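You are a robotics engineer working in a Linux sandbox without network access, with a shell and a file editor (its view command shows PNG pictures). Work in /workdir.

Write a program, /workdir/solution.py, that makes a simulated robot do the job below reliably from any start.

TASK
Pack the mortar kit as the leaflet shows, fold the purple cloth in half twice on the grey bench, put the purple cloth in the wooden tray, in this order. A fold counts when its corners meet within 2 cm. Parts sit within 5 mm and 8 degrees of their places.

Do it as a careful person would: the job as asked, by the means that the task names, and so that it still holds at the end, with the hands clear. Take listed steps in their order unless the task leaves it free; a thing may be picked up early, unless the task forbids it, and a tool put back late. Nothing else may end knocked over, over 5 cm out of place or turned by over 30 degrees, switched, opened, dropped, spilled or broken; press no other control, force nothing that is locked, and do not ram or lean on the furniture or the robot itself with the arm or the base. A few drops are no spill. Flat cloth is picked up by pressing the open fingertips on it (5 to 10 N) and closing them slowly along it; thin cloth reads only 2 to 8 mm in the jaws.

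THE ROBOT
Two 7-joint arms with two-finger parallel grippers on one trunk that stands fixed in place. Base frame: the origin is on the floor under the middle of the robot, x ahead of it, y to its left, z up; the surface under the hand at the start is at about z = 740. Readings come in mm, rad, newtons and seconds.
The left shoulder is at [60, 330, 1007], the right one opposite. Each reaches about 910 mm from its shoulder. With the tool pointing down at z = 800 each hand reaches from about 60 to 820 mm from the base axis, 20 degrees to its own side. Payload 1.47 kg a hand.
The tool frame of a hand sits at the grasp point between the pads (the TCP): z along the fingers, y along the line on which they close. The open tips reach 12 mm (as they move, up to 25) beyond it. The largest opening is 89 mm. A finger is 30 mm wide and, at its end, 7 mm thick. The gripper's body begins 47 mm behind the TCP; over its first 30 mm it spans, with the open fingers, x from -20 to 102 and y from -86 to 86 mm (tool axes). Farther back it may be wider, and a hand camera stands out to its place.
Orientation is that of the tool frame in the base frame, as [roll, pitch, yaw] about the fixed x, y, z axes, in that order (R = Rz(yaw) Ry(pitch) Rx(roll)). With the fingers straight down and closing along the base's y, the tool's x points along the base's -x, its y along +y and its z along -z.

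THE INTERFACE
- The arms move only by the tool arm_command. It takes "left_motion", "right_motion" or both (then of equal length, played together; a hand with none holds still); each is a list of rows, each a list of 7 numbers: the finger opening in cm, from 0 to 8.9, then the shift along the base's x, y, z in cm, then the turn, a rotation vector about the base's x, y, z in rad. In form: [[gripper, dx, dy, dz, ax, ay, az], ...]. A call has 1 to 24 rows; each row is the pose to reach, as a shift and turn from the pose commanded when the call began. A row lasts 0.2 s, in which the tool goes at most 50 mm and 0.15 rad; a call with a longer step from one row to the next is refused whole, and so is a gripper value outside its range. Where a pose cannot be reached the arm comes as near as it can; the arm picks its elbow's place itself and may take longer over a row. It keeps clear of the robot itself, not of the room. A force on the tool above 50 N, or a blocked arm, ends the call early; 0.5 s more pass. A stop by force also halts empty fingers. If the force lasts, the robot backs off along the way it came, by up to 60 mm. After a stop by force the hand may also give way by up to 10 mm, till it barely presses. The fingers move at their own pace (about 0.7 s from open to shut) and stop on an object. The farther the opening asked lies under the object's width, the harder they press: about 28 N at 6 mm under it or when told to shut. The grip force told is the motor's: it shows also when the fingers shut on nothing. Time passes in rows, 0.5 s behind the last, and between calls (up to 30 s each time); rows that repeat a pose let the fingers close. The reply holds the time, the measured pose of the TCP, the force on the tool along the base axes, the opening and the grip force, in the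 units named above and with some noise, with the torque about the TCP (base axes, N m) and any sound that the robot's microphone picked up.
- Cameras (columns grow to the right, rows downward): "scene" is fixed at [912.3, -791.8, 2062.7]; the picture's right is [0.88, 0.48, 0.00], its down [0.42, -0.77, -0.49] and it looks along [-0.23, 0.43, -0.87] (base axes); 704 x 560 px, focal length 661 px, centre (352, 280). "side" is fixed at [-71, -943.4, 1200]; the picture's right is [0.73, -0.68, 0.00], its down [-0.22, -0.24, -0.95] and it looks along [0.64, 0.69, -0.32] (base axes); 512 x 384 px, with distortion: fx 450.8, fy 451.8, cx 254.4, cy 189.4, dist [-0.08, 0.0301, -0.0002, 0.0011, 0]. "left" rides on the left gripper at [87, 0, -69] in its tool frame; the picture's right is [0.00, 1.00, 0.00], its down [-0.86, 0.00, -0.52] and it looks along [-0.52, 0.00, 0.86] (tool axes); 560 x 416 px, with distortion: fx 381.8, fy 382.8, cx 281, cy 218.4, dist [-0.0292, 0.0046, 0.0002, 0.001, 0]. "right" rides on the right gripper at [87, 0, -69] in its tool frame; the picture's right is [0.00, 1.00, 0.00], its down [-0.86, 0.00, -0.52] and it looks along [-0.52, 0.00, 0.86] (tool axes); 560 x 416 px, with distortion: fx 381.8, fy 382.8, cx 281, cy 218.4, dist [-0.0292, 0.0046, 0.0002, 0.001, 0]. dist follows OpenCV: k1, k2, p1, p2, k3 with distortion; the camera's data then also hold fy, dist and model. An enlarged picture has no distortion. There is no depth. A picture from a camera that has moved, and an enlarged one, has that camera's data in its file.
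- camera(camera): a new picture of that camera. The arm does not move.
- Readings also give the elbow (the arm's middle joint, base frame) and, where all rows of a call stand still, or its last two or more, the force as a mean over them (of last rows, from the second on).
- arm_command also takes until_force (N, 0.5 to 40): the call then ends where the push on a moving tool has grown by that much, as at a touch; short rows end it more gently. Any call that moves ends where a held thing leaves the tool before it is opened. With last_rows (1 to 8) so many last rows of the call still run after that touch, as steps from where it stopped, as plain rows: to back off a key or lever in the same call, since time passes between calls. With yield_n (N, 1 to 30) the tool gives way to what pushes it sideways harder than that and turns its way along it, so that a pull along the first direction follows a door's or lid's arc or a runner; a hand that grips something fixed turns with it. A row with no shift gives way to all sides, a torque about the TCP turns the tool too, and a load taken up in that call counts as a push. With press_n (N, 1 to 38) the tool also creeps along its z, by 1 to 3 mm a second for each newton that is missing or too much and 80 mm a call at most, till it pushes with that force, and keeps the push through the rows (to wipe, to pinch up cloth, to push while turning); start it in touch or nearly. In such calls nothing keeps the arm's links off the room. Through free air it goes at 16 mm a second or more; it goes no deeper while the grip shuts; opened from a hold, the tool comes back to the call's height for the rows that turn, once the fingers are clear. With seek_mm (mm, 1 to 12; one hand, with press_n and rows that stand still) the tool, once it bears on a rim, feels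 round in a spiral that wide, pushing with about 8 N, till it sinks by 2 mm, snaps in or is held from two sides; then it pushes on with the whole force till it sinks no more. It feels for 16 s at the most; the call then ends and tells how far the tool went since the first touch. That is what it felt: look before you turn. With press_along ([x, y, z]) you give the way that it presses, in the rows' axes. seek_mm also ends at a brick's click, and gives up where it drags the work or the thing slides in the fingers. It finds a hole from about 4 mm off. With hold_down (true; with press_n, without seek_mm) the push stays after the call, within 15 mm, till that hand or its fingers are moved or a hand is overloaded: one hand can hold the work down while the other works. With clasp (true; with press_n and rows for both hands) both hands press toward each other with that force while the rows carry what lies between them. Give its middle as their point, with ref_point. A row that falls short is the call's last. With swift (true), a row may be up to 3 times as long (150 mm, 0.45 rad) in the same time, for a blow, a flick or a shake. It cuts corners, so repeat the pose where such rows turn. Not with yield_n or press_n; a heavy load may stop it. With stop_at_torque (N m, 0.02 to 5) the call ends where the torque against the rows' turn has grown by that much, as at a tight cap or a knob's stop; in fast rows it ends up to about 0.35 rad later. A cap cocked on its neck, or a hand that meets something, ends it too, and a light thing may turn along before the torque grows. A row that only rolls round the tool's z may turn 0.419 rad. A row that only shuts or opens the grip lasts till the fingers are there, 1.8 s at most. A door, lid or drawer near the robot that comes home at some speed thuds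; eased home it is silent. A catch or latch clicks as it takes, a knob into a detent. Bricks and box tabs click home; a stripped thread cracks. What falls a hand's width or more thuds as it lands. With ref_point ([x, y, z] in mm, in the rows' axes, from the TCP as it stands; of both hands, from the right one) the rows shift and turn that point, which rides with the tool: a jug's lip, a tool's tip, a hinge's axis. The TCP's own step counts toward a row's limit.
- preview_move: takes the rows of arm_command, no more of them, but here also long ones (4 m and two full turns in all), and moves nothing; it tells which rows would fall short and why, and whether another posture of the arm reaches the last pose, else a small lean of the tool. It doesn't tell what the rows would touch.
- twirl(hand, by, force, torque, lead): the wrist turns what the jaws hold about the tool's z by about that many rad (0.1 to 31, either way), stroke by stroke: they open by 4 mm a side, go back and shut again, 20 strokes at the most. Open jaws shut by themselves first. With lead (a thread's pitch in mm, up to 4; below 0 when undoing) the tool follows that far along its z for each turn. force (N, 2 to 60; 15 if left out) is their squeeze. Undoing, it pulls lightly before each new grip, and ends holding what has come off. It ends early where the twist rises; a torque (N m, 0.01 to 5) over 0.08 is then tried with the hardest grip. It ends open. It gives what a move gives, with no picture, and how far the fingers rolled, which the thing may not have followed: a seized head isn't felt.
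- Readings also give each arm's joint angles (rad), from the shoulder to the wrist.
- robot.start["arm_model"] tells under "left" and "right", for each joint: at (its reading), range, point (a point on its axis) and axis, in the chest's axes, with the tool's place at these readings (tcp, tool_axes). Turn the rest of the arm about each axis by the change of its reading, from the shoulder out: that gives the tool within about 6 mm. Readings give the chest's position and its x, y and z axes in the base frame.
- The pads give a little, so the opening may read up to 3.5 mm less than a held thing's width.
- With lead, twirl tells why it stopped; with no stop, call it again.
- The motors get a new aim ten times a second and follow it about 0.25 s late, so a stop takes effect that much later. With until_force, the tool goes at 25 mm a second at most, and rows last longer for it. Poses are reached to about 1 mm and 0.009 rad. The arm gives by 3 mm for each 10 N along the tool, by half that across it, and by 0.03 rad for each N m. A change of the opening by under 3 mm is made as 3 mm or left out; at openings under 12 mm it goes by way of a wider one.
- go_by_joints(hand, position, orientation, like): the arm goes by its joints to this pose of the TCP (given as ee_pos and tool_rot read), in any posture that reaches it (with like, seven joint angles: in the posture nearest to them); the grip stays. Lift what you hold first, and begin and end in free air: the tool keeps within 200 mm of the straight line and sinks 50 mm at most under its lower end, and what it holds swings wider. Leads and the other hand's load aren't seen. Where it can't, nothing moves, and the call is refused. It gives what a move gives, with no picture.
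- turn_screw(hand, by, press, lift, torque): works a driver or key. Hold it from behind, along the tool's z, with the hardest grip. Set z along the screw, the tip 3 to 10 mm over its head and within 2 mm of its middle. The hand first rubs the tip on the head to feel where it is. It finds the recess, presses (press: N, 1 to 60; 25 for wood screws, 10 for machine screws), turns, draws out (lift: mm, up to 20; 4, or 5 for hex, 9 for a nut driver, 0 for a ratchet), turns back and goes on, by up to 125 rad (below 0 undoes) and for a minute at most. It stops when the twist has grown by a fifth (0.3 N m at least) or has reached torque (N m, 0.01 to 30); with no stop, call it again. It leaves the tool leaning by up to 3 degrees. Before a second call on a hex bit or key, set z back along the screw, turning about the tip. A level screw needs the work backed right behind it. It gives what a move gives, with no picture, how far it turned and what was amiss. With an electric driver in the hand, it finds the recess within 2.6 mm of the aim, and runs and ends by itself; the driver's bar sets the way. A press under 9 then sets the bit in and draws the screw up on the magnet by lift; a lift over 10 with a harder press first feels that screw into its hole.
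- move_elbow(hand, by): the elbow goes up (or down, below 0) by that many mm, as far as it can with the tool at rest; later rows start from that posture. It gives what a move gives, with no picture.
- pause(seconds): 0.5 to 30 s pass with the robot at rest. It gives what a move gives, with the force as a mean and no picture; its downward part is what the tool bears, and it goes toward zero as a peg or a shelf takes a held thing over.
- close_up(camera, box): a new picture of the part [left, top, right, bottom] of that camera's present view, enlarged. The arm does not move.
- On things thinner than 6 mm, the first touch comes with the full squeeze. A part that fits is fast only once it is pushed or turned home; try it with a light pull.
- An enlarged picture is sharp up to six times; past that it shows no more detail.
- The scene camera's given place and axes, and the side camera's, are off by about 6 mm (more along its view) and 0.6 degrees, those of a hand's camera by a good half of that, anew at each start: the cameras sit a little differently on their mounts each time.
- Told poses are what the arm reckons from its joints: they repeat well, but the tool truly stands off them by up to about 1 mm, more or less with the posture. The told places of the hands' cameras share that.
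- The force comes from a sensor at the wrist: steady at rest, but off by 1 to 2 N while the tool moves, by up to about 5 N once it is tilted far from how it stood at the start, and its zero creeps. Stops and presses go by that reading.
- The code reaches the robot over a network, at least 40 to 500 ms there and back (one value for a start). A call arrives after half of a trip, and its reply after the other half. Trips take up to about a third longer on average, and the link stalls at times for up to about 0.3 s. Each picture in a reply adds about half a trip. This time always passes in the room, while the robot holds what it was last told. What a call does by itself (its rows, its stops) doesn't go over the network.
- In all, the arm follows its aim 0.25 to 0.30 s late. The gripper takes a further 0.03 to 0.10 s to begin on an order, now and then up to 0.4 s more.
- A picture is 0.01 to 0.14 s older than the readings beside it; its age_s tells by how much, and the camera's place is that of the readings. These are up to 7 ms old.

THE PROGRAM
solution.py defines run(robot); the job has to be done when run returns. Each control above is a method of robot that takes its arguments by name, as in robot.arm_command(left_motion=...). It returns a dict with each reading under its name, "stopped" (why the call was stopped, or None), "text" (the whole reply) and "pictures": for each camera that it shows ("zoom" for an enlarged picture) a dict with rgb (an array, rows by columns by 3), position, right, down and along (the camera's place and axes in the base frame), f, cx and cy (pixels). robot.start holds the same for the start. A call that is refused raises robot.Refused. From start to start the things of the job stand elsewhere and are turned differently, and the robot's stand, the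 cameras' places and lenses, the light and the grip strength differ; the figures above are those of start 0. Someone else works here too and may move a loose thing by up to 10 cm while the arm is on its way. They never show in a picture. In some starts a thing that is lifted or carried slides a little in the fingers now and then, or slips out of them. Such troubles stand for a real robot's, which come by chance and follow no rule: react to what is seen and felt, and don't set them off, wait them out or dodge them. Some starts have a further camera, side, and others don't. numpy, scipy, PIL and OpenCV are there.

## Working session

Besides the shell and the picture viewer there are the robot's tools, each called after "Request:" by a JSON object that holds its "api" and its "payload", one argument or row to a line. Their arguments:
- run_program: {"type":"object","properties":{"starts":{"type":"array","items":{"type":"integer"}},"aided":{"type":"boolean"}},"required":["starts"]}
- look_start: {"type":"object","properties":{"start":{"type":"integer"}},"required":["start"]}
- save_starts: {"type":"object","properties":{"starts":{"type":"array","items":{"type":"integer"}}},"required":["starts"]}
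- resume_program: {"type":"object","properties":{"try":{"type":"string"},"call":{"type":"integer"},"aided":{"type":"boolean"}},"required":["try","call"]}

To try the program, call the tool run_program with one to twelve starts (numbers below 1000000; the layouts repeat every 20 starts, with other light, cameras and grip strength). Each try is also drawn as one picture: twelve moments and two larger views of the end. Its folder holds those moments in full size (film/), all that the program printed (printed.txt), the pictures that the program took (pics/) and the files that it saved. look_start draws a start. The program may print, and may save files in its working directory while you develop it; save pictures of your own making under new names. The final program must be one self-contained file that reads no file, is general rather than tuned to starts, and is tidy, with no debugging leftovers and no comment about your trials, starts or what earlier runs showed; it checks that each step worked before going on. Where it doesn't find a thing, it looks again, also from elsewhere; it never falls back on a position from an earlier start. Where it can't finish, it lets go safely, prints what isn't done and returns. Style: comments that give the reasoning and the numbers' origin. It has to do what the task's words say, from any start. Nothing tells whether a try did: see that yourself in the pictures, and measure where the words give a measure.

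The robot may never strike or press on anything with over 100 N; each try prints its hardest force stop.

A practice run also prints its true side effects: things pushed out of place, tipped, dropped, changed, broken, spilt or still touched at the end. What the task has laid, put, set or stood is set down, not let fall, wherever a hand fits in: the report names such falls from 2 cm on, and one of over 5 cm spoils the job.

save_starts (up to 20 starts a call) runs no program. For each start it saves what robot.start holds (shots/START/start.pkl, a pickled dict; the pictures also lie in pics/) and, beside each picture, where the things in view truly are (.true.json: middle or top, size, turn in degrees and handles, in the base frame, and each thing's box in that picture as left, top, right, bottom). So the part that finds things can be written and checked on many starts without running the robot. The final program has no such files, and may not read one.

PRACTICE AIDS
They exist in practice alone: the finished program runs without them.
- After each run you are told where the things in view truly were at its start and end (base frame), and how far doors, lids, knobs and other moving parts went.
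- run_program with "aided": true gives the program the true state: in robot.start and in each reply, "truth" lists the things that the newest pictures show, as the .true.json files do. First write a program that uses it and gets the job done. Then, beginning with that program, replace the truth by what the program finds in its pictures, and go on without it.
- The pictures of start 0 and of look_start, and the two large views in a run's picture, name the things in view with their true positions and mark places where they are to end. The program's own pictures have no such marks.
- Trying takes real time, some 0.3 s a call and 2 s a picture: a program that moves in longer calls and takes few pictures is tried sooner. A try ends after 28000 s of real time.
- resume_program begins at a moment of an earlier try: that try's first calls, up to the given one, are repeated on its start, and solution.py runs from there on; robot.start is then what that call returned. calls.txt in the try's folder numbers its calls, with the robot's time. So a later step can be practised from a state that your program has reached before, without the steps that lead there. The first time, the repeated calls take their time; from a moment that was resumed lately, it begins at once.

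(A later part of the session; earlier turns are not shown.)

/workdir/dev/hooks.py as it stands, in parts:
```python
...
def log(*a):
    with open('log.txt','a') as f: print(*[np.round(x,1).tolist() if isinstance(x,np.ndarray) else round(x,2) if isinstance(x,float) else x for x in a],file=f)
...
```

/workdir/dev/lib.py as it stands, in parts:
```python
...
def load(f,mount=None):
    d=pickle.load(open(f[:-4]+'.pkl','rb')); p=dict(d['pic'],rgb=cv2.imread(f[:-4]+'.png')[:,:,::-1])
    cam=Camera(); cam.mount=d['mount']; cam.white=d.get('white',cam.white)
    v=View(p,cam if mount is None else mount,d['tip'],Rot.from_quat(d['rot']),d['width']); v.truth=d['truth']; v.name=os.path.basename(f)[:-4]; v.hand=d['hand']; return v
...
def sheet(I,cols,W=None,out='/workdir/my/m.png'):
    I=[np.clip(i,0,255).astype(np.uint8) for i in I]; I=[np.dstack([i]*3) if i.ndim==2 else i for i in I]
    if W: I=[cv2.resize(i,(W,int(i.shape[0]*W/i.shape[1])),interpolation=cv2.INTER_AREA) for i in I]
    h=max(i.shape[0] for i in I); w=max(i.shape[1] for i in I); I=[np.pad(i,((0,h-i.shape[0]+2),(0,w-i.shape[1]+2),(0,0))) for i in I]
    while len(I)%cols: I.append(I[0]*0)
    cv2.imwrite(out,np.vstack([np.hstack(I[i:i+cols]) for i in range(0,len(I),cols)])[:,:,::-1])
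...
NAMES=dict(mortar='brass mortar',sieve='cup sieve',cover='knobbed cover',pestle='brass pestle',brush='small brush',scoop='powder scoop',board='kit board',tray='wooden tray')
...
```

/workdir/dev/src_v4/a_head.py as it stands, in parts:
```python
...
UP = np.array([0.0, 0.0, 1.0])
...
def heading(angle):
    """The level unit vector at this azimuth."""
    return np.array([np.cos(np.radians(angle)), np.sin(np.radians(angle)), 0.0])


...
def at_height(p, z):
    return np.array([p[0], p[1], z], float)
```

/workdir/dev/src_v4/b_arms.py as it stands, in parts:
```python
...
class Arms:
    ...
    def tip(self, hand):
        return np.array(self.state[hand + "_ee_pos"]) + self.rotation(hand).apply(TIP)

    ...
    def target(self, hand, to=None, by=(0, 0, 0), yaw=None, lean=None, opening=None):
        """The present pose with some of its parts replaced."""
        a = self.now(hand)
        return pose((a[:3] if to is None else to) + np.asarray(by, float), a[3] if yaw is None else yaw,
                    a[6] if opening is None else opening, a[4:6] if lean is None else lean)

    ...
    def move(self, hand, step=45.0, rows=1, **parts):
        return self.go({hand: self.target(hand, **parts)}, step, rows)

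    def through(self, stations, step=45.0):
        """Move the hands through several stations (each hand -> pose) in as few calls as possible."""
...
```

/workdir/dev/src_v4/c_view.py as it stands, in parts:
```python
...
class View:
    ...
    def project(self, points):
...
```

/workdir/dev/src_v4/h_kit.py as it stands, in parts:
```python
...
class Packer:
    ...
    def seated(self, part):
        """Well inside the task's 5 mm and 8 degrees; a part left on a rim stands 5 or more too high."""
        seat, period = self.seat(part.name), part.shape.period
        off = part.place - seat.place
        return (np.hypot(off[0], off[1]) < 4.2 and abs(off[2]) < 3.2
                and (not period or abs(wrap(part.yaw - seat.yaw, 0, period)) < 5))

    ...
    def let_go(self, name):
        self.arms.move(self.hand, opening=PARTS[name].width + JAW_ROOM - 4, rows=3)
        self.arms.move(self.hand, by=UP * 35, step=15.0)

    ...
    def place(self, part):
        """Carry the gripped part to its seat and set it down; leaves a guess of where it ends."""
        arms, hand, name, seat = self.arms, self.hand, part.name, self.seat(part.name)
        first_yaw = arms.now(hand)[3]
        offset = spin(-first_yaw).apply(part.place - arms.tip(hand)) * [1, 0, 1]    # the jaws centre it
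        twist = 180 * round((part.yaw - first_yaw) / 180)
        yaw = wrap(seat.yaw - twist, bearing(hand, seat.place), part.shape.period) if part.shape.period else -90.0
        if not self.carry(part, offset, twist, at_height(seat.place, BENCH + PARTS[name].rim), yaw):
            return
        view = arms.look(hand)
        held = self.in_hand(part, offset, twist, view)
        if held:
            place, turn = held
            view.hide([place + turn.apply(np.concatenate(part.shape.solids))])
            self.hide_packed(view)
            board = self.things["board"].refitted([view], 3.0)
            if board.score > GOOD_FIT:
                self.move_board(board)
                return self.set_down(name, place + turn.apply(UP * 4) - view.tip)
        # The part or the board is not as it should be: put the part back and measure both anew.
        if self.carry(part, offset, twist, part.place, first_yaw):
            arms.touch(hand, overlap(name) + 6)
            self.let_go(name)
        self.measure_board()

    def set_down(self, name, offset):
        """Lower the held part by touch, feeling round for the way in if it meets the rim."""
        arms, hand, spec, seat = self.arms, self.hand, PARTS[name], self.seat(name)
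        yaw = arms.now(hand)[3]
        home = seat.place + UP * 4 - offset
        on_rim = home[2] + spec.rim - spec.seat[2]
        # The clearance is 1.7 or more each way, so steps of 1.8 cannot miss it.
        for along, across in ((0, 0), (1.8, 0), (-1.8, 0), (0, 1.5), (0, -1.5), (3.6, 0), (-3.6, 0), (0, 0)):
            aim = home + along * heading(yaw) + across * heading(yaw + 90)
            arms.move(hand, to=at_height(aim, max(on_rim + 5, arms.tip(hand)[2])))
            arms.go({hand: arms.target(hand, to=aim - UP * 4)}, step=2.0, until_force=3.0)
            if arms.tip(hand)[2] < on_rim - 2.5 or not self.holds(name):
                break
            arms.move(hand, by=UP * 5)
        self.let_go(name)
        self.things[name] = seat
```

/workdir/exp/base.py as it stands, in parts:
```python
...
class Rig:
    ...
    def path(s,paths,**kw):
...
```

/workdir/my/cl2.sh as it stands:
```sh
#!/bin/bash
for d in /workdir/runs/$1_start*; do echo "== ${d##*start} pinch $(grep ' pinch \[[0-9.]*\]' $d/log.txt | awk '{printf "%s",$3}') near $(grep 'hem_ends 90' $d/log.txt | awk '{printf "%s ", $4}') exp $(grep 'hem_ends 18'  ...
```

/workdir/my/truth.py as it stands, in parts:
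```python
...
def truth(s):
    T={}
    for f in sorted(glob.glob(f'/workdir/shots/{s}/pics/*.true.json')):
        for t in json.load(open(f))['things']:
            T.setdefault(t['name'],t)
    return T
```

View /workdir/my/m.png

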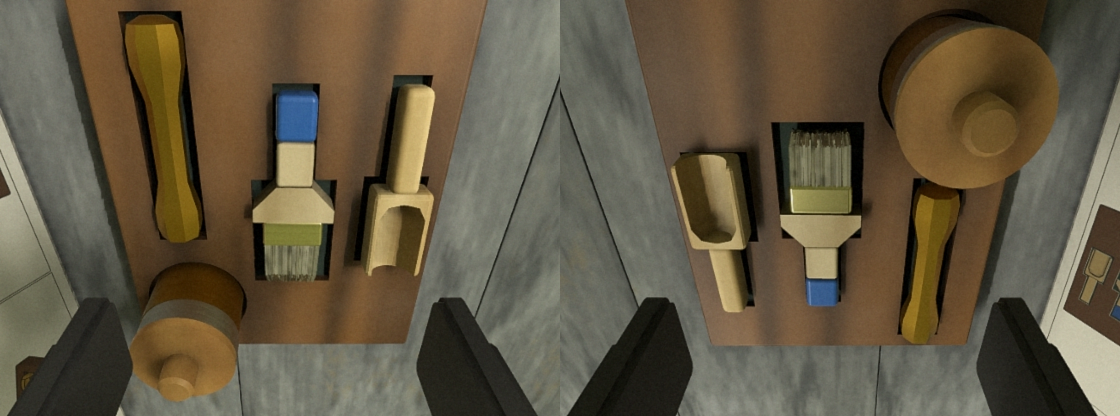

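Request:
{"api": "run_program", "payload": {
  "starts": [180,181,182,183,184,185,186,187],
  "aided": true
}}

```text
start 180: the program crashed; ended at 718 s after 330 calls; force stops 0; side effects: none; picture: runs/084_start180/film.png
truly, at the start (base frame, mm): brass mortar middle [434.0, 241.0, 762.0], turned 142.0 degrees; cup sieve middle [331.0, 285.0, 754.0], turned 136.0 degrees; knobbed cover middle [491.0, 108.0, 754.0], turned -13.0 degrees; brass pestle middle [478.0, 424.0, 751.0], turned -36.0 degrees; small brush middle [374.0, 84.0, 747.0], turned -93.0 degrees; powder scoop middle [374.0, -205.0, 748.0], turned -124.0 degrees; purple cloth middle [616.0, -169.0, 741.0], its own corners [[457.0, -345.0, 741.0], [739.0, -363.0, 741.0], [767.0, 0.0, 741.0], [484.0, 17.0, 741.0]], 100% lying open; grey bench top [670.0, -150.0, 740.0], turned -90.0 degrees; wipe tray top [593.0, -495.0, 745.0], turned -97.0 degrees; wooden tray middle [593.0, -495.0, 755.0], turned -97.0 degrees; kit board middle [637.0, 178.0, 754.0], turned -90.0 degrees
truly, at the end (base frame, mm): brass mortar middle [521.0, 250.0, 774.0], turned 146.0 degrees; cup sieve middle [331.0, 285.0, 754.0], turned 136.0 degrees; knobbed cover middle [477.0, 109.0, 754.0], turned -18.0 degrees; brass pestle middle [691.0, 141.0, 770.0], turned -90.0 degrees; small brush middle [629.0, 169.0, 770.0], turned -90.0 degrees; powder scoop middle [374.0, -205.0, 748.0], turned -124.0 degrees; purple cloth middle [616.0, -169.0, 741.0], its own corners [[457.0, -345.0, 741.0], [739.0, -363.0, 741.0], [767.0, 0.0, 741.0], [484.0, 17.0, 741.0]], 100% lying open; grey bench top [670.0, -150.0, 740.0], turned -90.0 degrees; wipe tray top [593.0, -495.0, 745.0], turned -97.0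 degrees; wooden tray middle [593.0, -495.0, 755.0], turned -97.0 degrees; kit board middle [637.0, 178.0, 754.0], turned -90.0 degrees
Traceback (most recent call last):
  File "solution.py", line 1651, in run
    try: packer.pack(name); out.append(name+' ok')
         ~~~~~~~~~~~^^^^^^
  File "solution.py", line 1660, in <lambda>
    Packer.pack=lambda self,name: None if name in PARTS_SKIP else _pack(self,name)
                                                                  ~~~~~^^^^^^^^^^^
  File "solution.py", line 970, in pack
    if self.pick(part):
       ~~~~~~~~~^^^^^^
  File "solution.py", line 1606, in g
    r=f(self,*a,**k); log(round(self.arms.state['t']),name,*show(self,r,*a)); return r
  File "solution.py", line 1085, in pick
    arms.go({hand: grasp}, step=5.0, until_force=8.0)
    ~~~~~~~^^^^^^^^^^^^^^^^^^^^^^^^^^^^^^^^^^^^^^^^^^
  File "solution.py", line 1616, in go_logged
    r=_go(self,goals,*a,**k)
  File "solution.py", line 166, in go
    return self.play({h: between(self.now(h), goal, step, rows) for h, goal in goals.items()}, **options)
           ~~~~~~~~~^^^^^^^^^^^^^^^^^^^^^^^^^^^^^^^^^^^^^^^^^^^^^^^^^^^^^^^^^^^^^^^^^^^^^^^^^^^^^^^^^^^^^
  File "solution.py", line 1594, in play_logged
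    why=_play(self,paths,**o)
  File "solution.py", line 144, in play
    self.state = self.robot.arm_command(**motion, **options)
                 ~~~~~~~~~~~~~~~~~~~~~~^^^^^^^^^^^^^^^^^^^^^
Refused: row 1 steps farther than a row can; nothing moved

start 181: the program ran to its end; ended at 629 s after 256 calls; force stops 0; side effects: none; picture: runs/084_start181/film.png
truly, at the start (base frame, mm): brass mortar middle [526.0, 528.0, 762.0], turned -14.0 degrees; cup sieve middle [450.0, 276.0, 754.0], turned 8.0 degrees; knobbed cover middle [378.0, 105.0, 754.0], turned 73.0 degrees; brass pestle middle [371.0, 436.0, 751.0], turned -60.0 degrees; small brush middle [315.0, 214.0, 747.0], turned 116.0 degrees; powder scoop middle [346.0, -62.0, 748.0], turned -166.0 degrees; purple cloth middle [565.0, -69.0, 741.0], its own corners [[407.0, -245.0, 741.0], [689.0, -263.0, 741.0], [717.0, 100.0, 741.0], [434.0, 117.0, 741.0]], 100% lying open; grey bench top [620.0, -50.0, 740.0], turned -90.0 degrees; wipe tray top [612.0, -449.0, 745.0], turned -116.0 degrees; kit board middle [587.0, 278.0, 754.0], turned -90.0 degrees
truly, at the end (base frame, mm): brass mortar middle [637.0, 345.0, 774.0], turned -11.0 degrees; cup sieve middle [442.0, 297.0, 754.0], turned -63.0 degrees; knobbed cover middle [378.0, 105.0, 754.0], turned 73.0 degrees; brass pestle middle [640.0, 240.0, 770.0], turned -90.0 degrees; small brush middle [490.0, 257.0, 760.0], turned -91.0 degrees; powder scoop middle [525.0, 259.0, 771.0], turned -90.0 degrees; purple cloth middle [565.0, -69.0, 741.0], its own corners [[407.0, -245.0, 741.0], [689.0, -263.0, 741.0], [717.0, 100.0, 741.0], [434.0, 117.0, 741.0]], 100% lying open; grey bench top [620.0, -50.0, 740.0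], turned -90.0 degrees; wipe tray top [612.0, -449.0, 745.0], turned -116.0 degrees; kit board middle [587.0, 278.0, 754.0], turned -90.0 degrees; wooden tray middle [612.0, -449.0, 755.0], turned -116.0 degrees; kit leaflet middle [843.0, 308.0, 873.0], turned -93.0 degrees

start 182: the program ran to its end; ended at 486 s after 234 calls; force stops 0; side effects: none; picture: runs/084_start182/film.png
truly, at the start (base frame, mm): brass mortar middle [296.0, 172.0, 762.0], turned 19.0 degrees; cup sieve middle [429.0, 230.0, 754.0], turned 85.0 degrees; knobbed cover middle [347.0, -221.0, 754.0], turned 115.0 degrees; brass pestle middle [515.0, 376.0, 751.0], turned -141.0 degrees; small brush middle [414.0, 101.0, 747.0], turned 119.0 degrees; powder scoop middle [347.0, -5.0, 748.0], turned -15.0 degrees; purple cloth middle [588.0, -151.0, 741.0], its own corners [[432.0, -329.0, 741.0], [714.0, -343.0, 741.0], [738.0, 19.0, 741.0], [455.0, 33.0, 741.0]], 100% lying open; grey bench top [620.0, -150.0, 740.0], turned -90.0 degrees; wipe tray top [535.0, -525.0, 745.0], turned -110.0 degrees; kit board middle [587.0, 178.0, 754.0], turned -90.0 degrees
truly, at the end (base frame, mm): brass mortar middle [445.0, 232.0, 762.0], turned 5.0 degrees; cup sieve middle [335.0, 128.0, 768.0], turned -94.0 degrees; knobbed cover middle [347.0, -221.0, 754.0], turned 115.0 degrees; brass pestle middle [554.0, 304.0, 768.0], turned 82.0 degrees; small brush middle [465.0, 90.0, 763.0], turned -163.0 degrees; powder scoop middle [525.0, 159.0, 771.0], turned -90.0 degrees; purple cloth middle [588.0, -151.0, 741.0], its own corners [[432.0, -329.0, 741.0], [714.0, -343.0, 741.0], [738.0, 19.0, 741.0], [455.0, 33.0, 741.0]], 100% lying open; grey bench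 top [620.0, -150.0, 740.0], turned -90.0 degrees; wipe tray top [535.0, -525.0, 745.0], turned -110.0 degrees; kit board middle [588.0, 178.0, 754.0], turned -90.0 degrees; wooden tray middle [535.0, -525.0, 755.0], turned -110.0 degrees; kit leaflet middle [826.0, 257.0, 873.0], turned -101.0 degrees

start 183: the program ran to its end; ended at 503 s after 225 calls; force stops 0; side effects: none; picture: runs/084_start183/film.png
truly, at the start (base frame, mm): brass mortar middle [375.0, 322.0, 762.0], turned 92.0 degrees; cup sieve middle [344.0, 179.0, 754.0], turned 82.0 degrees; knobbed cover middle [440.0, 198.0, 754.0], turned 95.0 degrees; brass pestle middle [414.0, 492.0, 751.0], turned 23.0 degrees; small brush middle [299.0, 288.0, 747.0], turned -96.0 degrees; powder scoop middle [352.0, -54.0, 748.0], turned 166.0 degrees; purple cloth middle [565.0, -69.0, 741.0], its own corners [[407.0, -245.0, 741.0], [689.0, -263.0, 741.0], [717.0, 100.0, 741.0], [434.0, 117.0, 741.0]], 100% lying open; grey bench top [620.0, -50.0, 740.0], turned -90.0 degrees; wipe tray top [592.0, -435.0, 745.0], turned -105.0 degrees; kit board middle [587.0, 278.0, 754.0], turned -90.0 degrees; kit leaflet middle [813.0, 339.0, 873.0], turned -90.0 degrees; wooden tray middle [592.0, -435.0, 755.0], turned -105.0 degrees
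truly, at the end (base frame, mm): brass mortar middle [637.0, 344.0, 774.0], turned 92.0 degrees; cup sieve middle [447.0, 249.0, 763.0], turned -51.0 degrees; knobbed cover middle [440.0, 198.0, 754.0], turned 95.0 degrees; brass pestle middle [461.0, 298.0, 751.0], turned -79.0 degrees; small brush middle [578.0, 269.0, 770.0], turned -90.0 degrees; powder scoop middle [515.0, 130.0, 764.0], turned -93.0 degrees; purple cloth middle [565.0, -69.0, 741.0], its own corners [[407.0, -245.0, 741.0], [689.0, -263.0, 741.0], [717.0, 100.0, 741.0], [434.0, 117.0, 741.0]], 100% lying open; grey bench top [620.0, -50.0, 740.0], turned -90.0 degrees; wipe tray top [592.0, -435.0, 745.0], turned -105.0 degrees; wooden tray middle [592.0, -435.0, 755.0], turned -105.0 degrees; kit board middle [587.0, 278.0, 754.0], turned -90.0 degrees; kit leaflet middle [813.0, 339.0, 873.0], turned -90.0 degrees

start 184: the program ran to its end; ended at 422 s after 167 calls; force stops 0; side effects: none; picture: runs/084_start184/film.png
truly, at the start (base frame, mm): brass mortar middle [533.0, 458.0, 762.0], turned 109.0 degrees; cup sieve middle [337.0, 235.0, 754.0], turned -91.0 degrees; knobbed cover middle [378.0, 127.0, 754.0], turned -105.0 degrees; brass pestle middle [368.0, 399.0, 751.0], turned 16.0 degrees; small brush middle [279.0, 122.0, 747.0], turned 77.0 degrees; powder scoop middle [337.0, -7.0, 748.0], turned 92.0 degrees; purple cloth middle [531.0, -132.0, 741.0], its own corners [[360.0, -297.0, 741.0], [640.0, -333.0, 741.0], [694.0, 25.0, 741.0], [413.0, 63.0, 741.0]], 100% lying open; grey bench top [570.0, -100.0, 740.0], turned -90.0 degrees; wipe tray top [475.0, -450.0, 745.0], turned -80.0 degrees; kit board middle [537.0, 228.0, 754.0],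 turned -90.0 degrees; wooden tray middle [475.0, -450.0, 755.0], turned -80.0 degrees; kit leaflet middle [798.0, 249.0, 873.0], turned -86.0 degrees
truly, at the end (base frame, mm): brass mortar middle [587.0, 384.0, 768.0], turned -180.0 degrees; cup sieve middle [337.0, 235.0, 754.0], turned -91.0 degrees; knobbed cover middle [378.0, 127.0, 754.0], turned -105.0 degrees; brass pestle middle [590.0, 190.0, 770.0], turned -90.0 degrees; small brush middle [529.0, 219.0, 770.0], turned -90.0 degrees; powder scoop middle [474.0, 210.0, 771.0], turned -90.0 degrees; purple cloth middle [531.0, -132.0, 741.0], its own corners [[360.0, -297.0, 741.0], [640.0, -333.0, 741.0], [694.0, 25.0, 741.0], [413.0, 63.0, 741.0]], 100% lying open; grey bench top [570.0, -100.0, 740.0], turned -90.0 degrees; wipe tray top [475.0, -450.0, 745.0], turned -80.0 degrees; kit board middle [537.0, 228.0, 754.0], turned -90.0 degrees; wooden tray middle [475.0, -450.0, 755.0], turned -80.0 degrees; kit leaflet middle [798.0, 249.0, 873.0], turned -86.0 degrees

start 185: the program ran to its end; ended at 824 s after 326 calls; force stops 0; side effects: none; picture: runs/084_start185/film.png
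truly, at the start (base frame, mm): brass mortar middle [502.0, 554.0, 762.0], turned 138.0 degrees; cup sieve middle [370.0, 390.0, 754.0], turned 82.0 degrees; knobbed cover middle [381.0, 518.0, 754.0], turned -54.0 degrees; brass pestle middle [275.0, 330.0, 751.0], turned -92.0 degrees; small brush middle [412.0, 248.0, 747.0], turned -106.0 degrees; powder scoop middle [337.0, 135.0, 748.0], turned 90.0 degrees; purple cloth middle [591.0, 18.0, 741.0], its own corners [[435.0, -161.0, 741.0], [718.0, -174.0, 741.0], [741.0, 188.0, 741.0], [458.0, 202.0, 741.0]], 100% lying open; grey bench top [620.0, 0.0, 740.0], turned -90.0 degrees; wipe tray top [550.0, -375.0, 745.0], turned -71.0 degrees; kit board middle [587.0, 328.0, 754.0], turned -90.0 degrees; kit leaflet middle [804.0, 410.0, 873.0], turned -85.0 degrees; wooden tray middle [550.0, -375.0, 755.0], turned -71.0 degrees
truly, at the end (base frame, mm): brass mortar middle [648.0, 497.0, 768.0], turned 173.0 degrees; cup sieve middle [370.0, 390.0, 754.0], turned 82.0 degrees; knobbed cover middle [381.0, 518.0, 754.0], turned -54.0 degrees; brass pestle middle [421.0, 283.0, 751.0], turned 78.0 degrees; small brush middle [445.0, 238.0, 747.0], turned -91.0 degrees; powder scoop middle [482.0, 267.0, 776.0], turned -90.0 degrees; purple cloth middle [591.0, 17.0, 741.0], its own corners [[435.0, -161.0, 741.0], [718.0, -174.0, 741.0], [738.0, 189.0, 741.0], [459.0, 201.0, 741.0]], 100% lying open; grey bench top [620.0, 0.0, 740.0], turned -90.0 degrees; wipe tray top [550.0, -375.0, 745.0], turned -71.0 degrees; kit board middle [570.0, 312.0, 754.0], turned -101.0 degrees; wooden tray middle [550.0, -375.0, 755.0], turned -71.0 degrees; kit leaflet middle [804.0, 410.0, 873.0], turned -85.0 degrees

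start 186: the program ran to its end; ended at 557 s after 239 calls; force stops 0; side effects: none; picture: runs/084_start186/film.png
truly, at the start (base frame, mm): brass mortar middle [443.0, 528.0, 762.0], turned 106.0 degrees; cup sieve middle [362.0, 335.0, 754.0], turned 52.0 degrees; knobbed cover middle [365.0, 215.0, 754.0], turned 81.0 degrees; brass pestle middle [261.0, 411.0, 751.0], turned 87.0 degrees; small brush middle [271.0, 239.0, 747.0], turned -108.0 degrees; powder scoop middle [305.0, 0.0, 748.0], turned 89.0 degrees; purple cloth middle [527.0, -30.0, 741.0], its own corners [[366.0, -204.0, 741.0], [648.0, -226.0, 741.0], [682.0, 136.0, 741.0], [399.0, 158.0, 741.0]], 100% lying open; grey bench top [570.0, 0.0, 740.0], turned -90.0 degrees; wipe tray top [541.0, -392.0, 745.0], turned -88.0 degrees; kit board middle [537.0, 328.0, 754.0], turned -90.0 degrees; wooden tray middle [541.0, -392.0, 755.0], turned -88.0 degrees
truly, at the end (base frame, mm): brass mortar middle [588.0, 395.0, 774.0], turned 103.0 degrees; cup sieve middle [587.0, 394.0, 797.0], turned 55.0 degrees; knobbed cover middle [588.0, 395.0, 818.0], turned 2.0 degrees; brass pestle middle [590.0, 289.0, 770.0], turned -90.0 degrees; small brush middle [528.0, 320.0, 770.0], turned -91.0 degrees; powder scoop middle [428.0, 263.0, 748.0], turned -80.0 degrees; purple cloth middle [527.0, -30.0, 741.0], its own corners [[366.0, -204.0, 741.0], [648.0, -226.0, 741.0], [682.0, 136.0, 741.0], [399.0, 158.0, 741.0]], 100% lying open; grey bench top [570.0, 0.0, 740.0], turned -90.0 degrees; wipe tray top [541.0, -392.0, 745.0], turned -88.0 degrees; kit board middle [537.0, 328.0, 754.0], turned -90.0 degrees; wooden tray middle [541.0, -392.0, 755.0], turned -88.0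 degrees; kit leaflet middle [786.0, 254.0, 873.0], turned -93.0 degrees

start 187: the program ran to its end; ended at 509 s after 190 calls; force stops 0; side effects: none; picture: runs/084_start187/film.png
truly, at the start (base frame, mm): brass mortar middle [309.0, 228.0, 762.0], turned 92.0 degrees; cup sieve middle [442.0, 260.0, 754.0], turned 84.0 degrees; knobbed cover middle [431.0, 101.0, 754.0], turned -87.0 degrees; brass pestle middle [437.0, 386.0, 751.0], turned 132.0 degrees; small brush middle [330.0, 129.0, 747.0], turned 37.0 degrees; powder scoop middle [330.0, -78.0, 748.0], turned 135.0 degrees; purple cloth middle [565.0, -119.0, 741.0], its own corners [[406.0, -296.0, 741.0], [689.0, -313.0, 741.0], [717.0, 49.0, 741.0], [434.0, 67.0, 741.0]], 100% lying open; grey bench top [620.0, -100.0, 740.0], turned -90.0 degrees; wipe tray top [501.0, -491.0, 745.0], turned -64.0 degrees; kit board middle [587.0, 228.0, 754.0], turned -90.0 degrees; wooden tray middle [501.0, -491.0, 755.0], turned -64.0 degrees; kit leaflet middle [836.0, 179.0, 873.0], turned -87.0 degrees
truly, at the end (base frame, mm): brass mortar middle [453.0, 281.0, 762.0], turned 89.0 degrees; cup sieve middle [393.0, 217.0, 754.0], turned 92.0 degrees; knobbed cover middle [431.0, 101.0, 754.0], turned -87.0 degrees; brass pestle middle [640.0, 190.0, 770.0], turned 90.0 degrees; small brush middle [476.0, 148.0, 747.0], turned -85.0 degrees; powder scoop middle [526.0, 209.0, 771.0], turned -91.0 degrees; purple cloth middle [565.0, -119.0, 741.0], its own corners [[406.0, -296.0, 741.0], [689.0, -313.0, 741.0], [717.0, 49.0, 741.0], [434.0, 67.0, 741.0]], 100% lying open; grey bench top [620.0, -100.0, 740.0], turned -90.0 degrees; wipe tray top [501.0, -491.0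, 745.0], turned -64.0 degrees; kit board middle [587.0, 227.0, 754.0], turned -90.0 degrees; wooden tray middle [501.0, -491.0, 755.0], turned -64.0 degrees; kit leaflet middle [836.0, 179.0, 873.0], turned -87.0 degrees
```

```bash
cd /workdir; for s in 180 181 182 183 184 185 186 187; do echo "== $s"; grep -h "DROP\|LIES\|RESULT" runs/084_start$s/log.txt | awk '/DROP/{if(p)print p; p=$0; n=0; next} /LIES/{if(n++==0)p=p" -> "substr($0,6); next} {print p; p=""; print}' | sed 's/DROP //; s/ -> [a-z]* / -> /' | cut -c1-230; done
```

```text
== 180
mortar at [-65.9, -96.1, 48.1] -> [-72.1, -115.3, 34.0] tilt 41 foot -8.0 shot 26
pestle at [-54.2, 52.7, 45.5] -> [-73.0, 52.7, 39.0] tilt 0 foot 27.0 shot 114
== 181
mortar at [-84.9, 49.6, 48.1] -> [-97.4, 48.7, 50.0] tilt 0 foot 28.0 shot 15
sieve at [-48.0, -81.3, 42.0] -> [-44.6, -106.2, 25.0] tilt 65 foot -16.0 shot 39
pestle at [3.8, -71.7, 45.6] -> [-16.6, -80.1, 39.0] tilt 0 foot 28.0 shot 44
brush at [8.6, -119.3, 44.2] -> [20.9, -98.2, 20.0] tilt 90 foot -11.0 shot 78
scoop at [72.7, -62.2, 44.6] -> [91.8, -62.0, 36.0] tilt 0 foot 28.0 shot 81
RESULT ['mortar ok', 'the sieve cannot be found', 'cover ok', 'pestle ok', 'the brush cannot be found', 'scoop ok']
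== 182
mortar at [-55.6, -95.9, 48.1] -> [-54.8, -142.6, 22.0] tilt 0 foot 0.0 shot 31
pestle at [-84.2, -38.2, 45.6] -> [-123.8, -33.5, 29.0] tilt 87 foot -3.0 shot 34
brush at [76.9, -114.2, 44.3] -> [82.2, -122.6, 24.0] tilt 18 foot 0.0 shot 62
scoop at [56.6, -101.2, 44.8] -> [59.1, -180.6, 8.0] tilt 0 foot 0.0 shot 65
RESULT ['the mortar cannot be found', 'sieve ok', 'cover ok', 'the pestle will not go into its place', 'the brush cannot be found', 'scoop ok']
== 183
mortar at [-66.6, 12.9, 48.1] -> [-65.8, -10.4, 50.0] tilt 0 foot 28.0 shot 15
sieve at [-53.9, -74.4, 42.1] -> [-40.7, -107.3, 24.0] tilt 61 foot -10.0 shot 39
pestle at [-25.3, -86.2, 49.6] -> [-19.7, -126.3, 11.0] tilt 90 foot 0.0 shot 58
brush at [8.3, -27.6, 44.1] -> [8.3, -45.3, 35.0] tilt 0 foot 28.0 shot 61
scoop at [127.7, -62.3, 44.7] -> [148.2, -72.6, 24.0] tilt 18 foot 1.0 shot 85
RESULT ['mortar ok', 'the sieve cannot be found', 'cover ok', 'the pestle cannot be found', 'brush ok', 'the scoop cannot be found']
== 184
mortar at [-84.9, 49.6, 48.2] -> [-156.3, 49.8, 28.0] tilt 90 foot -7.0 shot 31
pestle at [-40.2, -25.2, 45.7] -> [-50.3, -42.2, 39.0] tilt 0 foot 28.0 shot 34
brush at [8.6, -82.6, 44.2] -> [9.5, -151.2, 7.0] tilt 180 foot 0.0 shot 42
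scoop at [72.7, -62.2, 44.8] -> [89.5, -61.9, 36.0] tilt 0 foot 28.0 shot 49
RESULT ['the mortar cannot be found', 'sieve ok', 'cover ok', 'pestle ok', 'brush ok', 'scoop ok']
== 185
mortar at [-103.3, 49.6, 48.0] -> [-169.4, 60.8, 28.0] tilt 90 foot -9.0 shot 20
pestle at [31.1, -99.7, 45.6] -> [45.8, -153.0, 11.0] tilt 135 foot -5.0 shot 87
brush at [85.6, -119.4, 47.1] -> [91.7, -112.0, 7.0] tilt 178 foot -1.0 shot 90
scoop at [43.6, -88.2, 44.8] -> [60.7, -105.0, 36.0] tilt 0 foot 28.0 shot 132
RESULT ['the mortar cannot be measured', 'sieve ok', 'cover ok', 'the pestle cannot be found', 'the brush cannot be found', 'the scoop cannot be found']
== 186
mortar at [-121.6, 49.6, 48.1] -> [-136.9, 55.1, 22.0] tilt 0 foot 0.0 shot 15
sieve at [-67.0, -42.1, 58.7] -> [-67.3, -57.2, 42.0] tilt 0 foot 28.0 shot 22
cover at [-7.6, -97.9, 44.2] -> [1.9, -129.2, 14.0] tilt 0 foot 0.0 shot 30
pestle at [37.3, -57.4, 45.6] -> [28.9, -58.6, 37.0] tilt 90 foot 22.0 shot 37
brush at [8.4, -27.6, 44.2] -> [10.8, -39.5, 35.0] tilt 0 foot 28.0 shot 45
scoop at [56.7, -101.1, 44.8] -> [65.5, -109.1, 8.0] tilt 0 foot 0.0 shot 53
RESULT ['mortar ok', 'sieve ok', 'cover ok', 'pestle ok', 'brush ok', 'the scoop will not go into its place']
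== 187
mortar at [-55.6, -96.7, 48.1] -> [-53.8, -134.1, 22.0] tilt 0 foot 0.0 shot 31
pestle at [11.6, 26.7, 45.6] -> [-3.7, 9.9, 39.0] tilt 0 foot 28.0 shot 34
brush at [83.4, -93.7, 45.2] -> [85.3, -101.0, 31.0] tilt 21 foot 9.0 shot 60
scoop at [36.0, -62.1, 53.6] -> [64.0, -75.2, 36.0] tilt 0 foot 28.0 shot 63
RESULT ['the mortar cannot be found', 'sieve ok', 'cover ok', 'pestle ok', 'the brush cannot be found', 'scoop ok']
```

```bash
cd /workdir && python3 - <<'E'
import glob,re,collections,numpy as np
Z=collections.defaultdict(list);F=[]
for f in sorted(glob.glob('runs/08[01]*/log.txt')+glob.glob('runs/084*/log.txt')):
    L=open(f).read().splitlines()
    for i,l in enumerate(L):
        m=re.match(r'\d+ seated (\w+) (\[.*\])',l)
        if m:
            p=re.match(r'\d+ find (\w+) err (\[.*?\]).* z ([\d.]+) tilt (\d+)',L[i-1])
            if p and m[1]=='True': Z[p[1]].append(eval(m[2])+[float(p[3]),int(p[4])])
            elif not p: F.append(eval(m[2]))
for n,v in Z.items():
    v=np.array(v); print(n,len(v),'z mean %.1f sd %.1f min %.1f max %.1f'%(v[:,2].mean(),v[:,2].std(),v[:,2].min(),v[:,2].max()),'xy max',np.abs(v[:,:2]).max(0),'true foot',np.unique(v[:,3]),np.unique(v[:,4]))
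F=np.array(F); print('final',len(F),F.mean(0).round(1),F.std(0).round(1),F.min(0),F.max(0))
import cv2
d='runs/083_start169/pics/'
fs=sorted(glob.glob(d+'*_left.png')); print([f[-12:-9] for f in fs[-18:]])
ims=[cv2.imread(f) for f in fs[-16:-12]]
cv2.imwrite('my/m.png',np.vstack([np.hstack(ims[:2]),np.hstack(ims[2:])]))
E
cat dev/lib.py | head -60; sed -n 105,128p runs/083_start169/calls.txt | tr '\n' ';'
```

```text
mortar 27 z mean 0.4 sd 0.2 min 0.0 max 1.0 xy max [1. 1.] true foot [752.] [0.]
sieve 25 z mean 0.4 sd 0.3 min -0.2 max 0.9 xy max [1.  1.6] true foot [783.] [0.]
cover 25 z mean -0.0 sd 0.3 min -0.6 max 0.6 xy max [1.5 1.6] true foot [804.] [0.]
pestle 29 z mean 0.5 sd 0.5 min -1.0 max 1.3 xy max [2.  1.7] true foot [759.] [ 0. 90.]
brush 28 z mean -0.1 sd 0.4 min -1.3 max 0.6 xy max [1.1 1.9] true foot [763.] [  0. 180.]
scoop 29 z mean -0.3 sd 0.5 min -1.6 max 0.3 xy max [1.4 1.4] true foot [763.] [0.]
final 192 [0.2 0.  0.5] [0.7 1.  0.6] [-1.9 -2.1 -3.2] [1.9 2.6 1.9]
['116', '119', '125', '132', '135', '137', '144', '174', '176', '180', '183', '185', '188', '194', '199', '218', '281', '284']
import glob,pickle,os,sys
for f in sorted(glob.glob('/workdir/src/*.py')): exec(compile(open(f).read(),f,'exec'))
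def load(f,mount=None):
    d=pickle.load(open(f[:-4]+'.pkl','rb')); p=dict(d['pic'],rgb=cv2.imread(f[:-4]+'.png')[:,:,::-1])
    cam=Camera(); cam.mount=d['mount']; cam.white=d.get('white',cam.white)
    v=View(p,cam if mount is None else mount,d['tip'],Rot.from_quat(d['rot']),d['width']); v.truth=d['truth']; v.name=os.path.basename(f)[:-4]; v.hand=d['hand']; return v
def views(run,tag='',mount=None): return [load(f,mount) for f in sorted(glob.glob(f'/workdir/runs/{run}/v*_{tag or "*"}.png'))]
def sheet(I,cols,W=None,out='/workdir/my/m.png'):
    I=[np.clip(i,0,255).astype(np.uint8) for i in I]; I=[np.dstack([i]*3) if i.ndim==2 else i for i in I]
    if W: I=[cv2.resize(i,(W,int(i.shape[0]*W/i.shape[1])),interpolation=cv2.INTER_AREA) for i in I]
    h=max(i.shape[0] for i in I); w=max(i.shape[1] for i in I); I=[np.pad(i,((0,h-i.shape[0]+2),(0,w-i.shape[1]+2),(0,0))) for i in I]
    while len(I)%cols: I.append(I[0]*0)
    cv2.imwrite(out,np.vstack([np.hstack(I[i:i+cols]) for i in range(0,len(I),cols)])[:,:,::-1])
np.set_printoptions(precision=2,suppress=True,linewidth=150)
NAMES=dict(mortar='brass mortar',sieve='cup sieve',cover='knobbed cover',pestle='brass pestle',brush='small brush',scoop='powder scoop',board='kit board',tray='wooden tray')
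def overlay(v,shape,place,turn,S=3,R=None,gain=1.2):
    pts,_=shape.outline(v,place,turn); px=v.project(place+turn.apply(pts)); c=(px.max(0)+px.min(0))/2; R=R or (px.max(0)-px.min(0)).max()/2+15; S=200/R
    M=np.array([[S,0,200-S*c[0]],[0,S,200-S*c[1]]]); im=np.clip(cv2.warpAffine(v.rgb,M,(400,400),flags=cv2.INTER_CUBIC)*gain,0,255).astype(np.uint8)
    for p in px: cv2.circle(im,tuple(np.round((M@[*p,1])*4).astype(int)),4,(255,0,0),-1,cv2.LINE_AA,2)
    return im

def cams(run):
    f=f'/tmp/cam_{run}.pkl'
    if not os.path.exists(f):
        C={}
        for h in 'lr': c=Camera(); calibrate(c,views(run,'s'+h)); C[h]=(c.mount,c.white)
        pickle.dump(C,open(f,'wb'))
    o={}
    for h,(m,w) in pickle.load(open(f,'rb')).items(): o[h]=Camera(); o[h].mount=m; o[h].white=w
    return o
105 243.8 s arm_command;106 245.1 s arm_command;107 248.8 s arm_command;108 248.9 s camera;109 252.3 s arm_command;110 252.5 s camera;111 260.1 s arm_command;112 260.3 s camera;113 262.7 s arm_command;114 264.2 s arm_command;115 265.1 s arm_command;116 267.2 s arm_command;117 271.8 s arm_command;118 271.9 s camera;119 273.7 s arm_command;120 274.9 s arm_command;121 275.8 s arm_command;122 276.7 s arm_command;123 278.3 s arm_command;124 279.2 s arm_command;125 280.1 s arm_command;126 281.6 s arm_command;127 282.5 s arm_command;128 283.4 s arm_command;
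```

View /workdir/my/m.png

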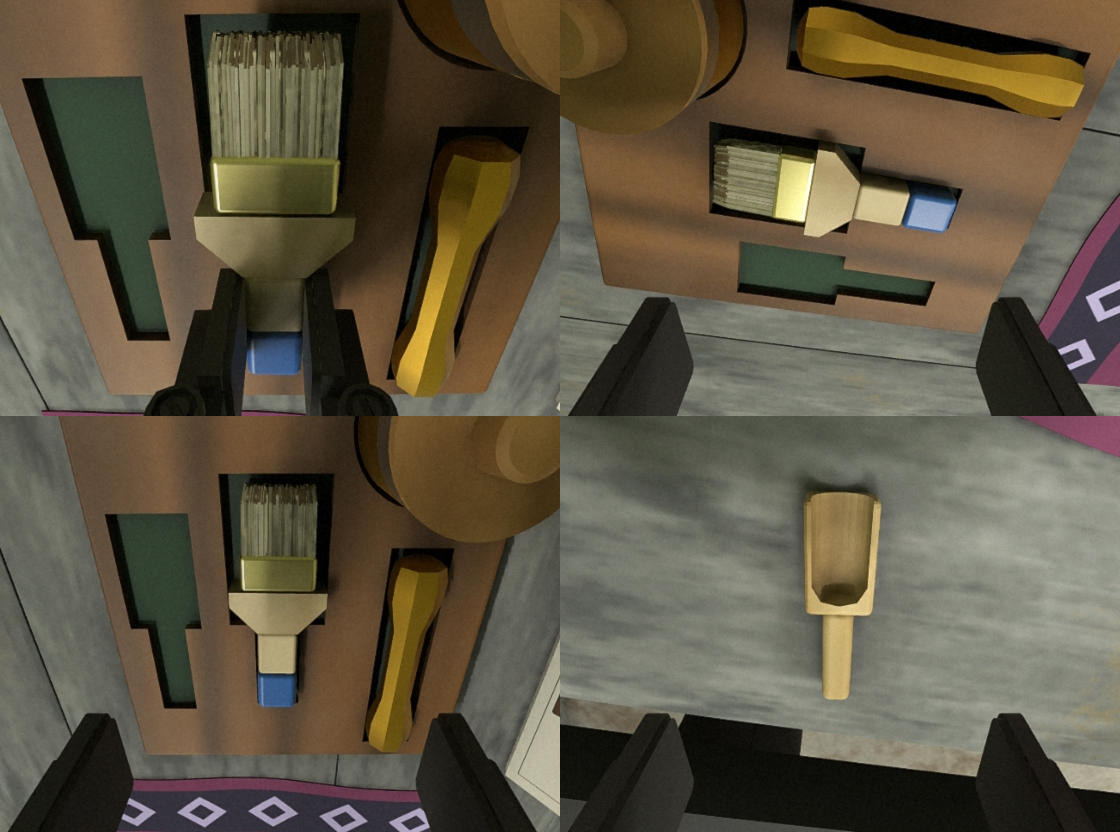

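```bash
cd /workdir && python3 - <<'E'
import cv2,numpy as np
d='runs/083_start169/pics/'
ims=[cv2.imread(d+f+'_left.png') for f in ('144','174','176')]
cv2.imwrite('my/m.png',np.hstack(ims))
E
sed -n 128,150p runs/083_start169/calls.txt | awk '{printf "%s:%s ",$1,$2}'; echo; grep -h -A12 "in_hand.*scoop" runs/08[01]*/log.txt | awk '/in_hand/{if(n)printf "%d ",n; n=0;on=1} /find|--/{on=0} on&&/touch/{n++} END{print n}'
```

```text
128:283.4 129:285.1 130:286.0 131:286.9 132:288.6 133:289.5 134:290.4 135:292.0 136:292.9 137:293.8 138:295.6 139:296.4 140:297.4 141:299.0 142:299.9 143:301.4 144:302.7 145:306.0 146:306.2 147:309.6 148:309.8 149:318.8 150:320.1 
1 1 1 1 1 1 1 1 1 2 1 1 1 1 1 1 2 1 1 1 1 1 1 1
```

View /workdir/my/m.png

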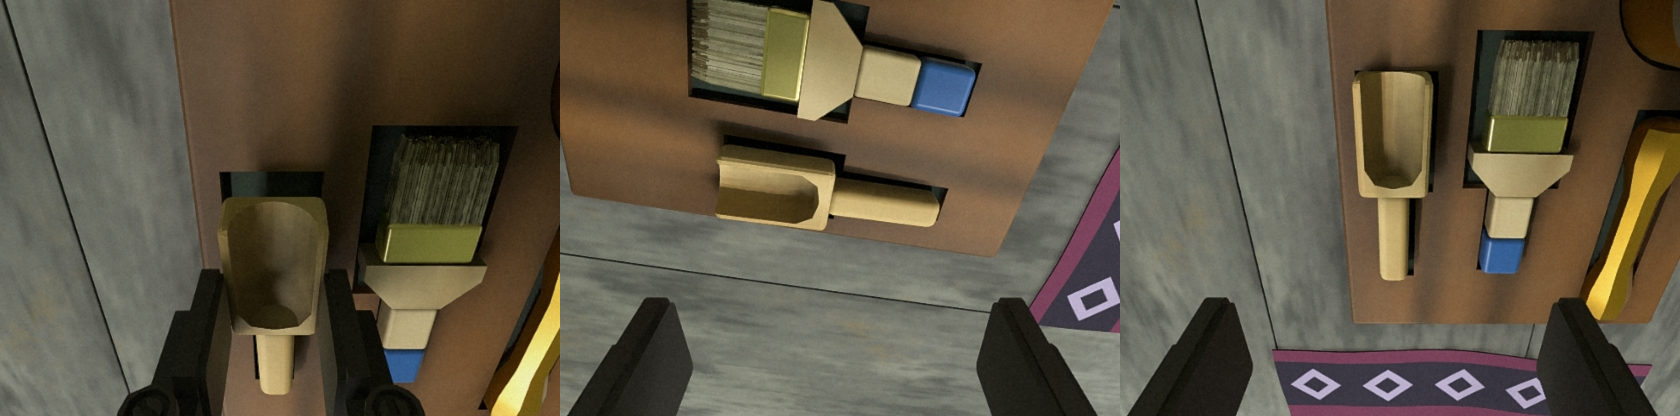

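```bash
cd /workdir && python3 - <<'E'
p='src/h_kit.py'; s=open(p).read()
s=s.replace('''        """Well inside the task's 5 mm and 8 degrees; a part left on a rim stands 5 or more too high."""''','''        """Well inside the task's 5 mm and 8 degrees.  With one side left on a rim a part stands 2.5 too high."""''')
s=s.replace("np.hypot(off[0], off[1]) < 4.2 and abs(off[2]) < 3.2","np.hypot(off[0], off[1]) < 4.2 and -3.5 < off[2] < 1.7")
s=s.replace("""            aim = home + along * heading(yaw) + across * heading(yaw + 90)
            arms.move(hand, to=at_height(aim, max(on_rim + 5, arms.tip(hand)[2])))
""","""            aim = home + along * heading(yaw) + across * heading(yaw + 90)
            height = max(on_rim + 5, arms.tip(hand)[2])
            arms.through([{hand: arms.target(hand, to=at_height(p, height))} for p in (arms.tip(hand), aim)])
""")
s=s.replace("""                break
            arms.move(hand, by=UP * 5)
        self.let_go(name)""","""                break
        self.let_go(name)""")
open(p,'w').write(s)
E
cat > dev/cases.py <<'E'
exec(open('/workdir/dev/lib.py').read())
import re
def cases(pattern='084_*'):
    out=[]
    for d in sorted(glob.glob('/workdir/runs/'+pattern)):
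        shots=sorted(glob.glob(d+'/v*.png')); L=open(d+'/log.txt').read().splitlines(); fresh=False
        for l in L:
            if l.startswith('DROP'): fresh=True
            m=re.match(r'LIES (\w+) .* tilt (\d+) .* shot (\d+)',l)
            if m and fresh:
                fresh=False; i=max(k for k in range(int(m[3])) if shots[k].endswith('look_wider.png'))
                out.append((os.path.basename(d),m[1],int(m[2]),shots[i-1:i+1]))
    return out
E
python3 - <<'E'
exec(open('/workdir/dev/cases.py').read())
I=[]
for run,n,t,fs in cases():
    if t in (0,180) and not (run[-3:]=='185' and n=='scoop'): continue
    for f in fs:
        v=load(f); T=load(fs[0]).truth.get(NAMES[n]) or load(fs[1]).truth[NAMES[n]]
        c=v.project(np.array(T['centre'],float)); M=np.array([[1,0,90-c[0]],[0,1,90-c[1]]])
        im=np.clip(cv2.warpAffine(v.rgb,M,(180,180))*1.2,0,255).astype(np.uint8); cv2.putText(im,f'{run[-3:]} {n} {t}',(2,12),0,0.45,(255,255,0)); I.append(im)
sheet(I,8)
E
```

```text
(no output)
```

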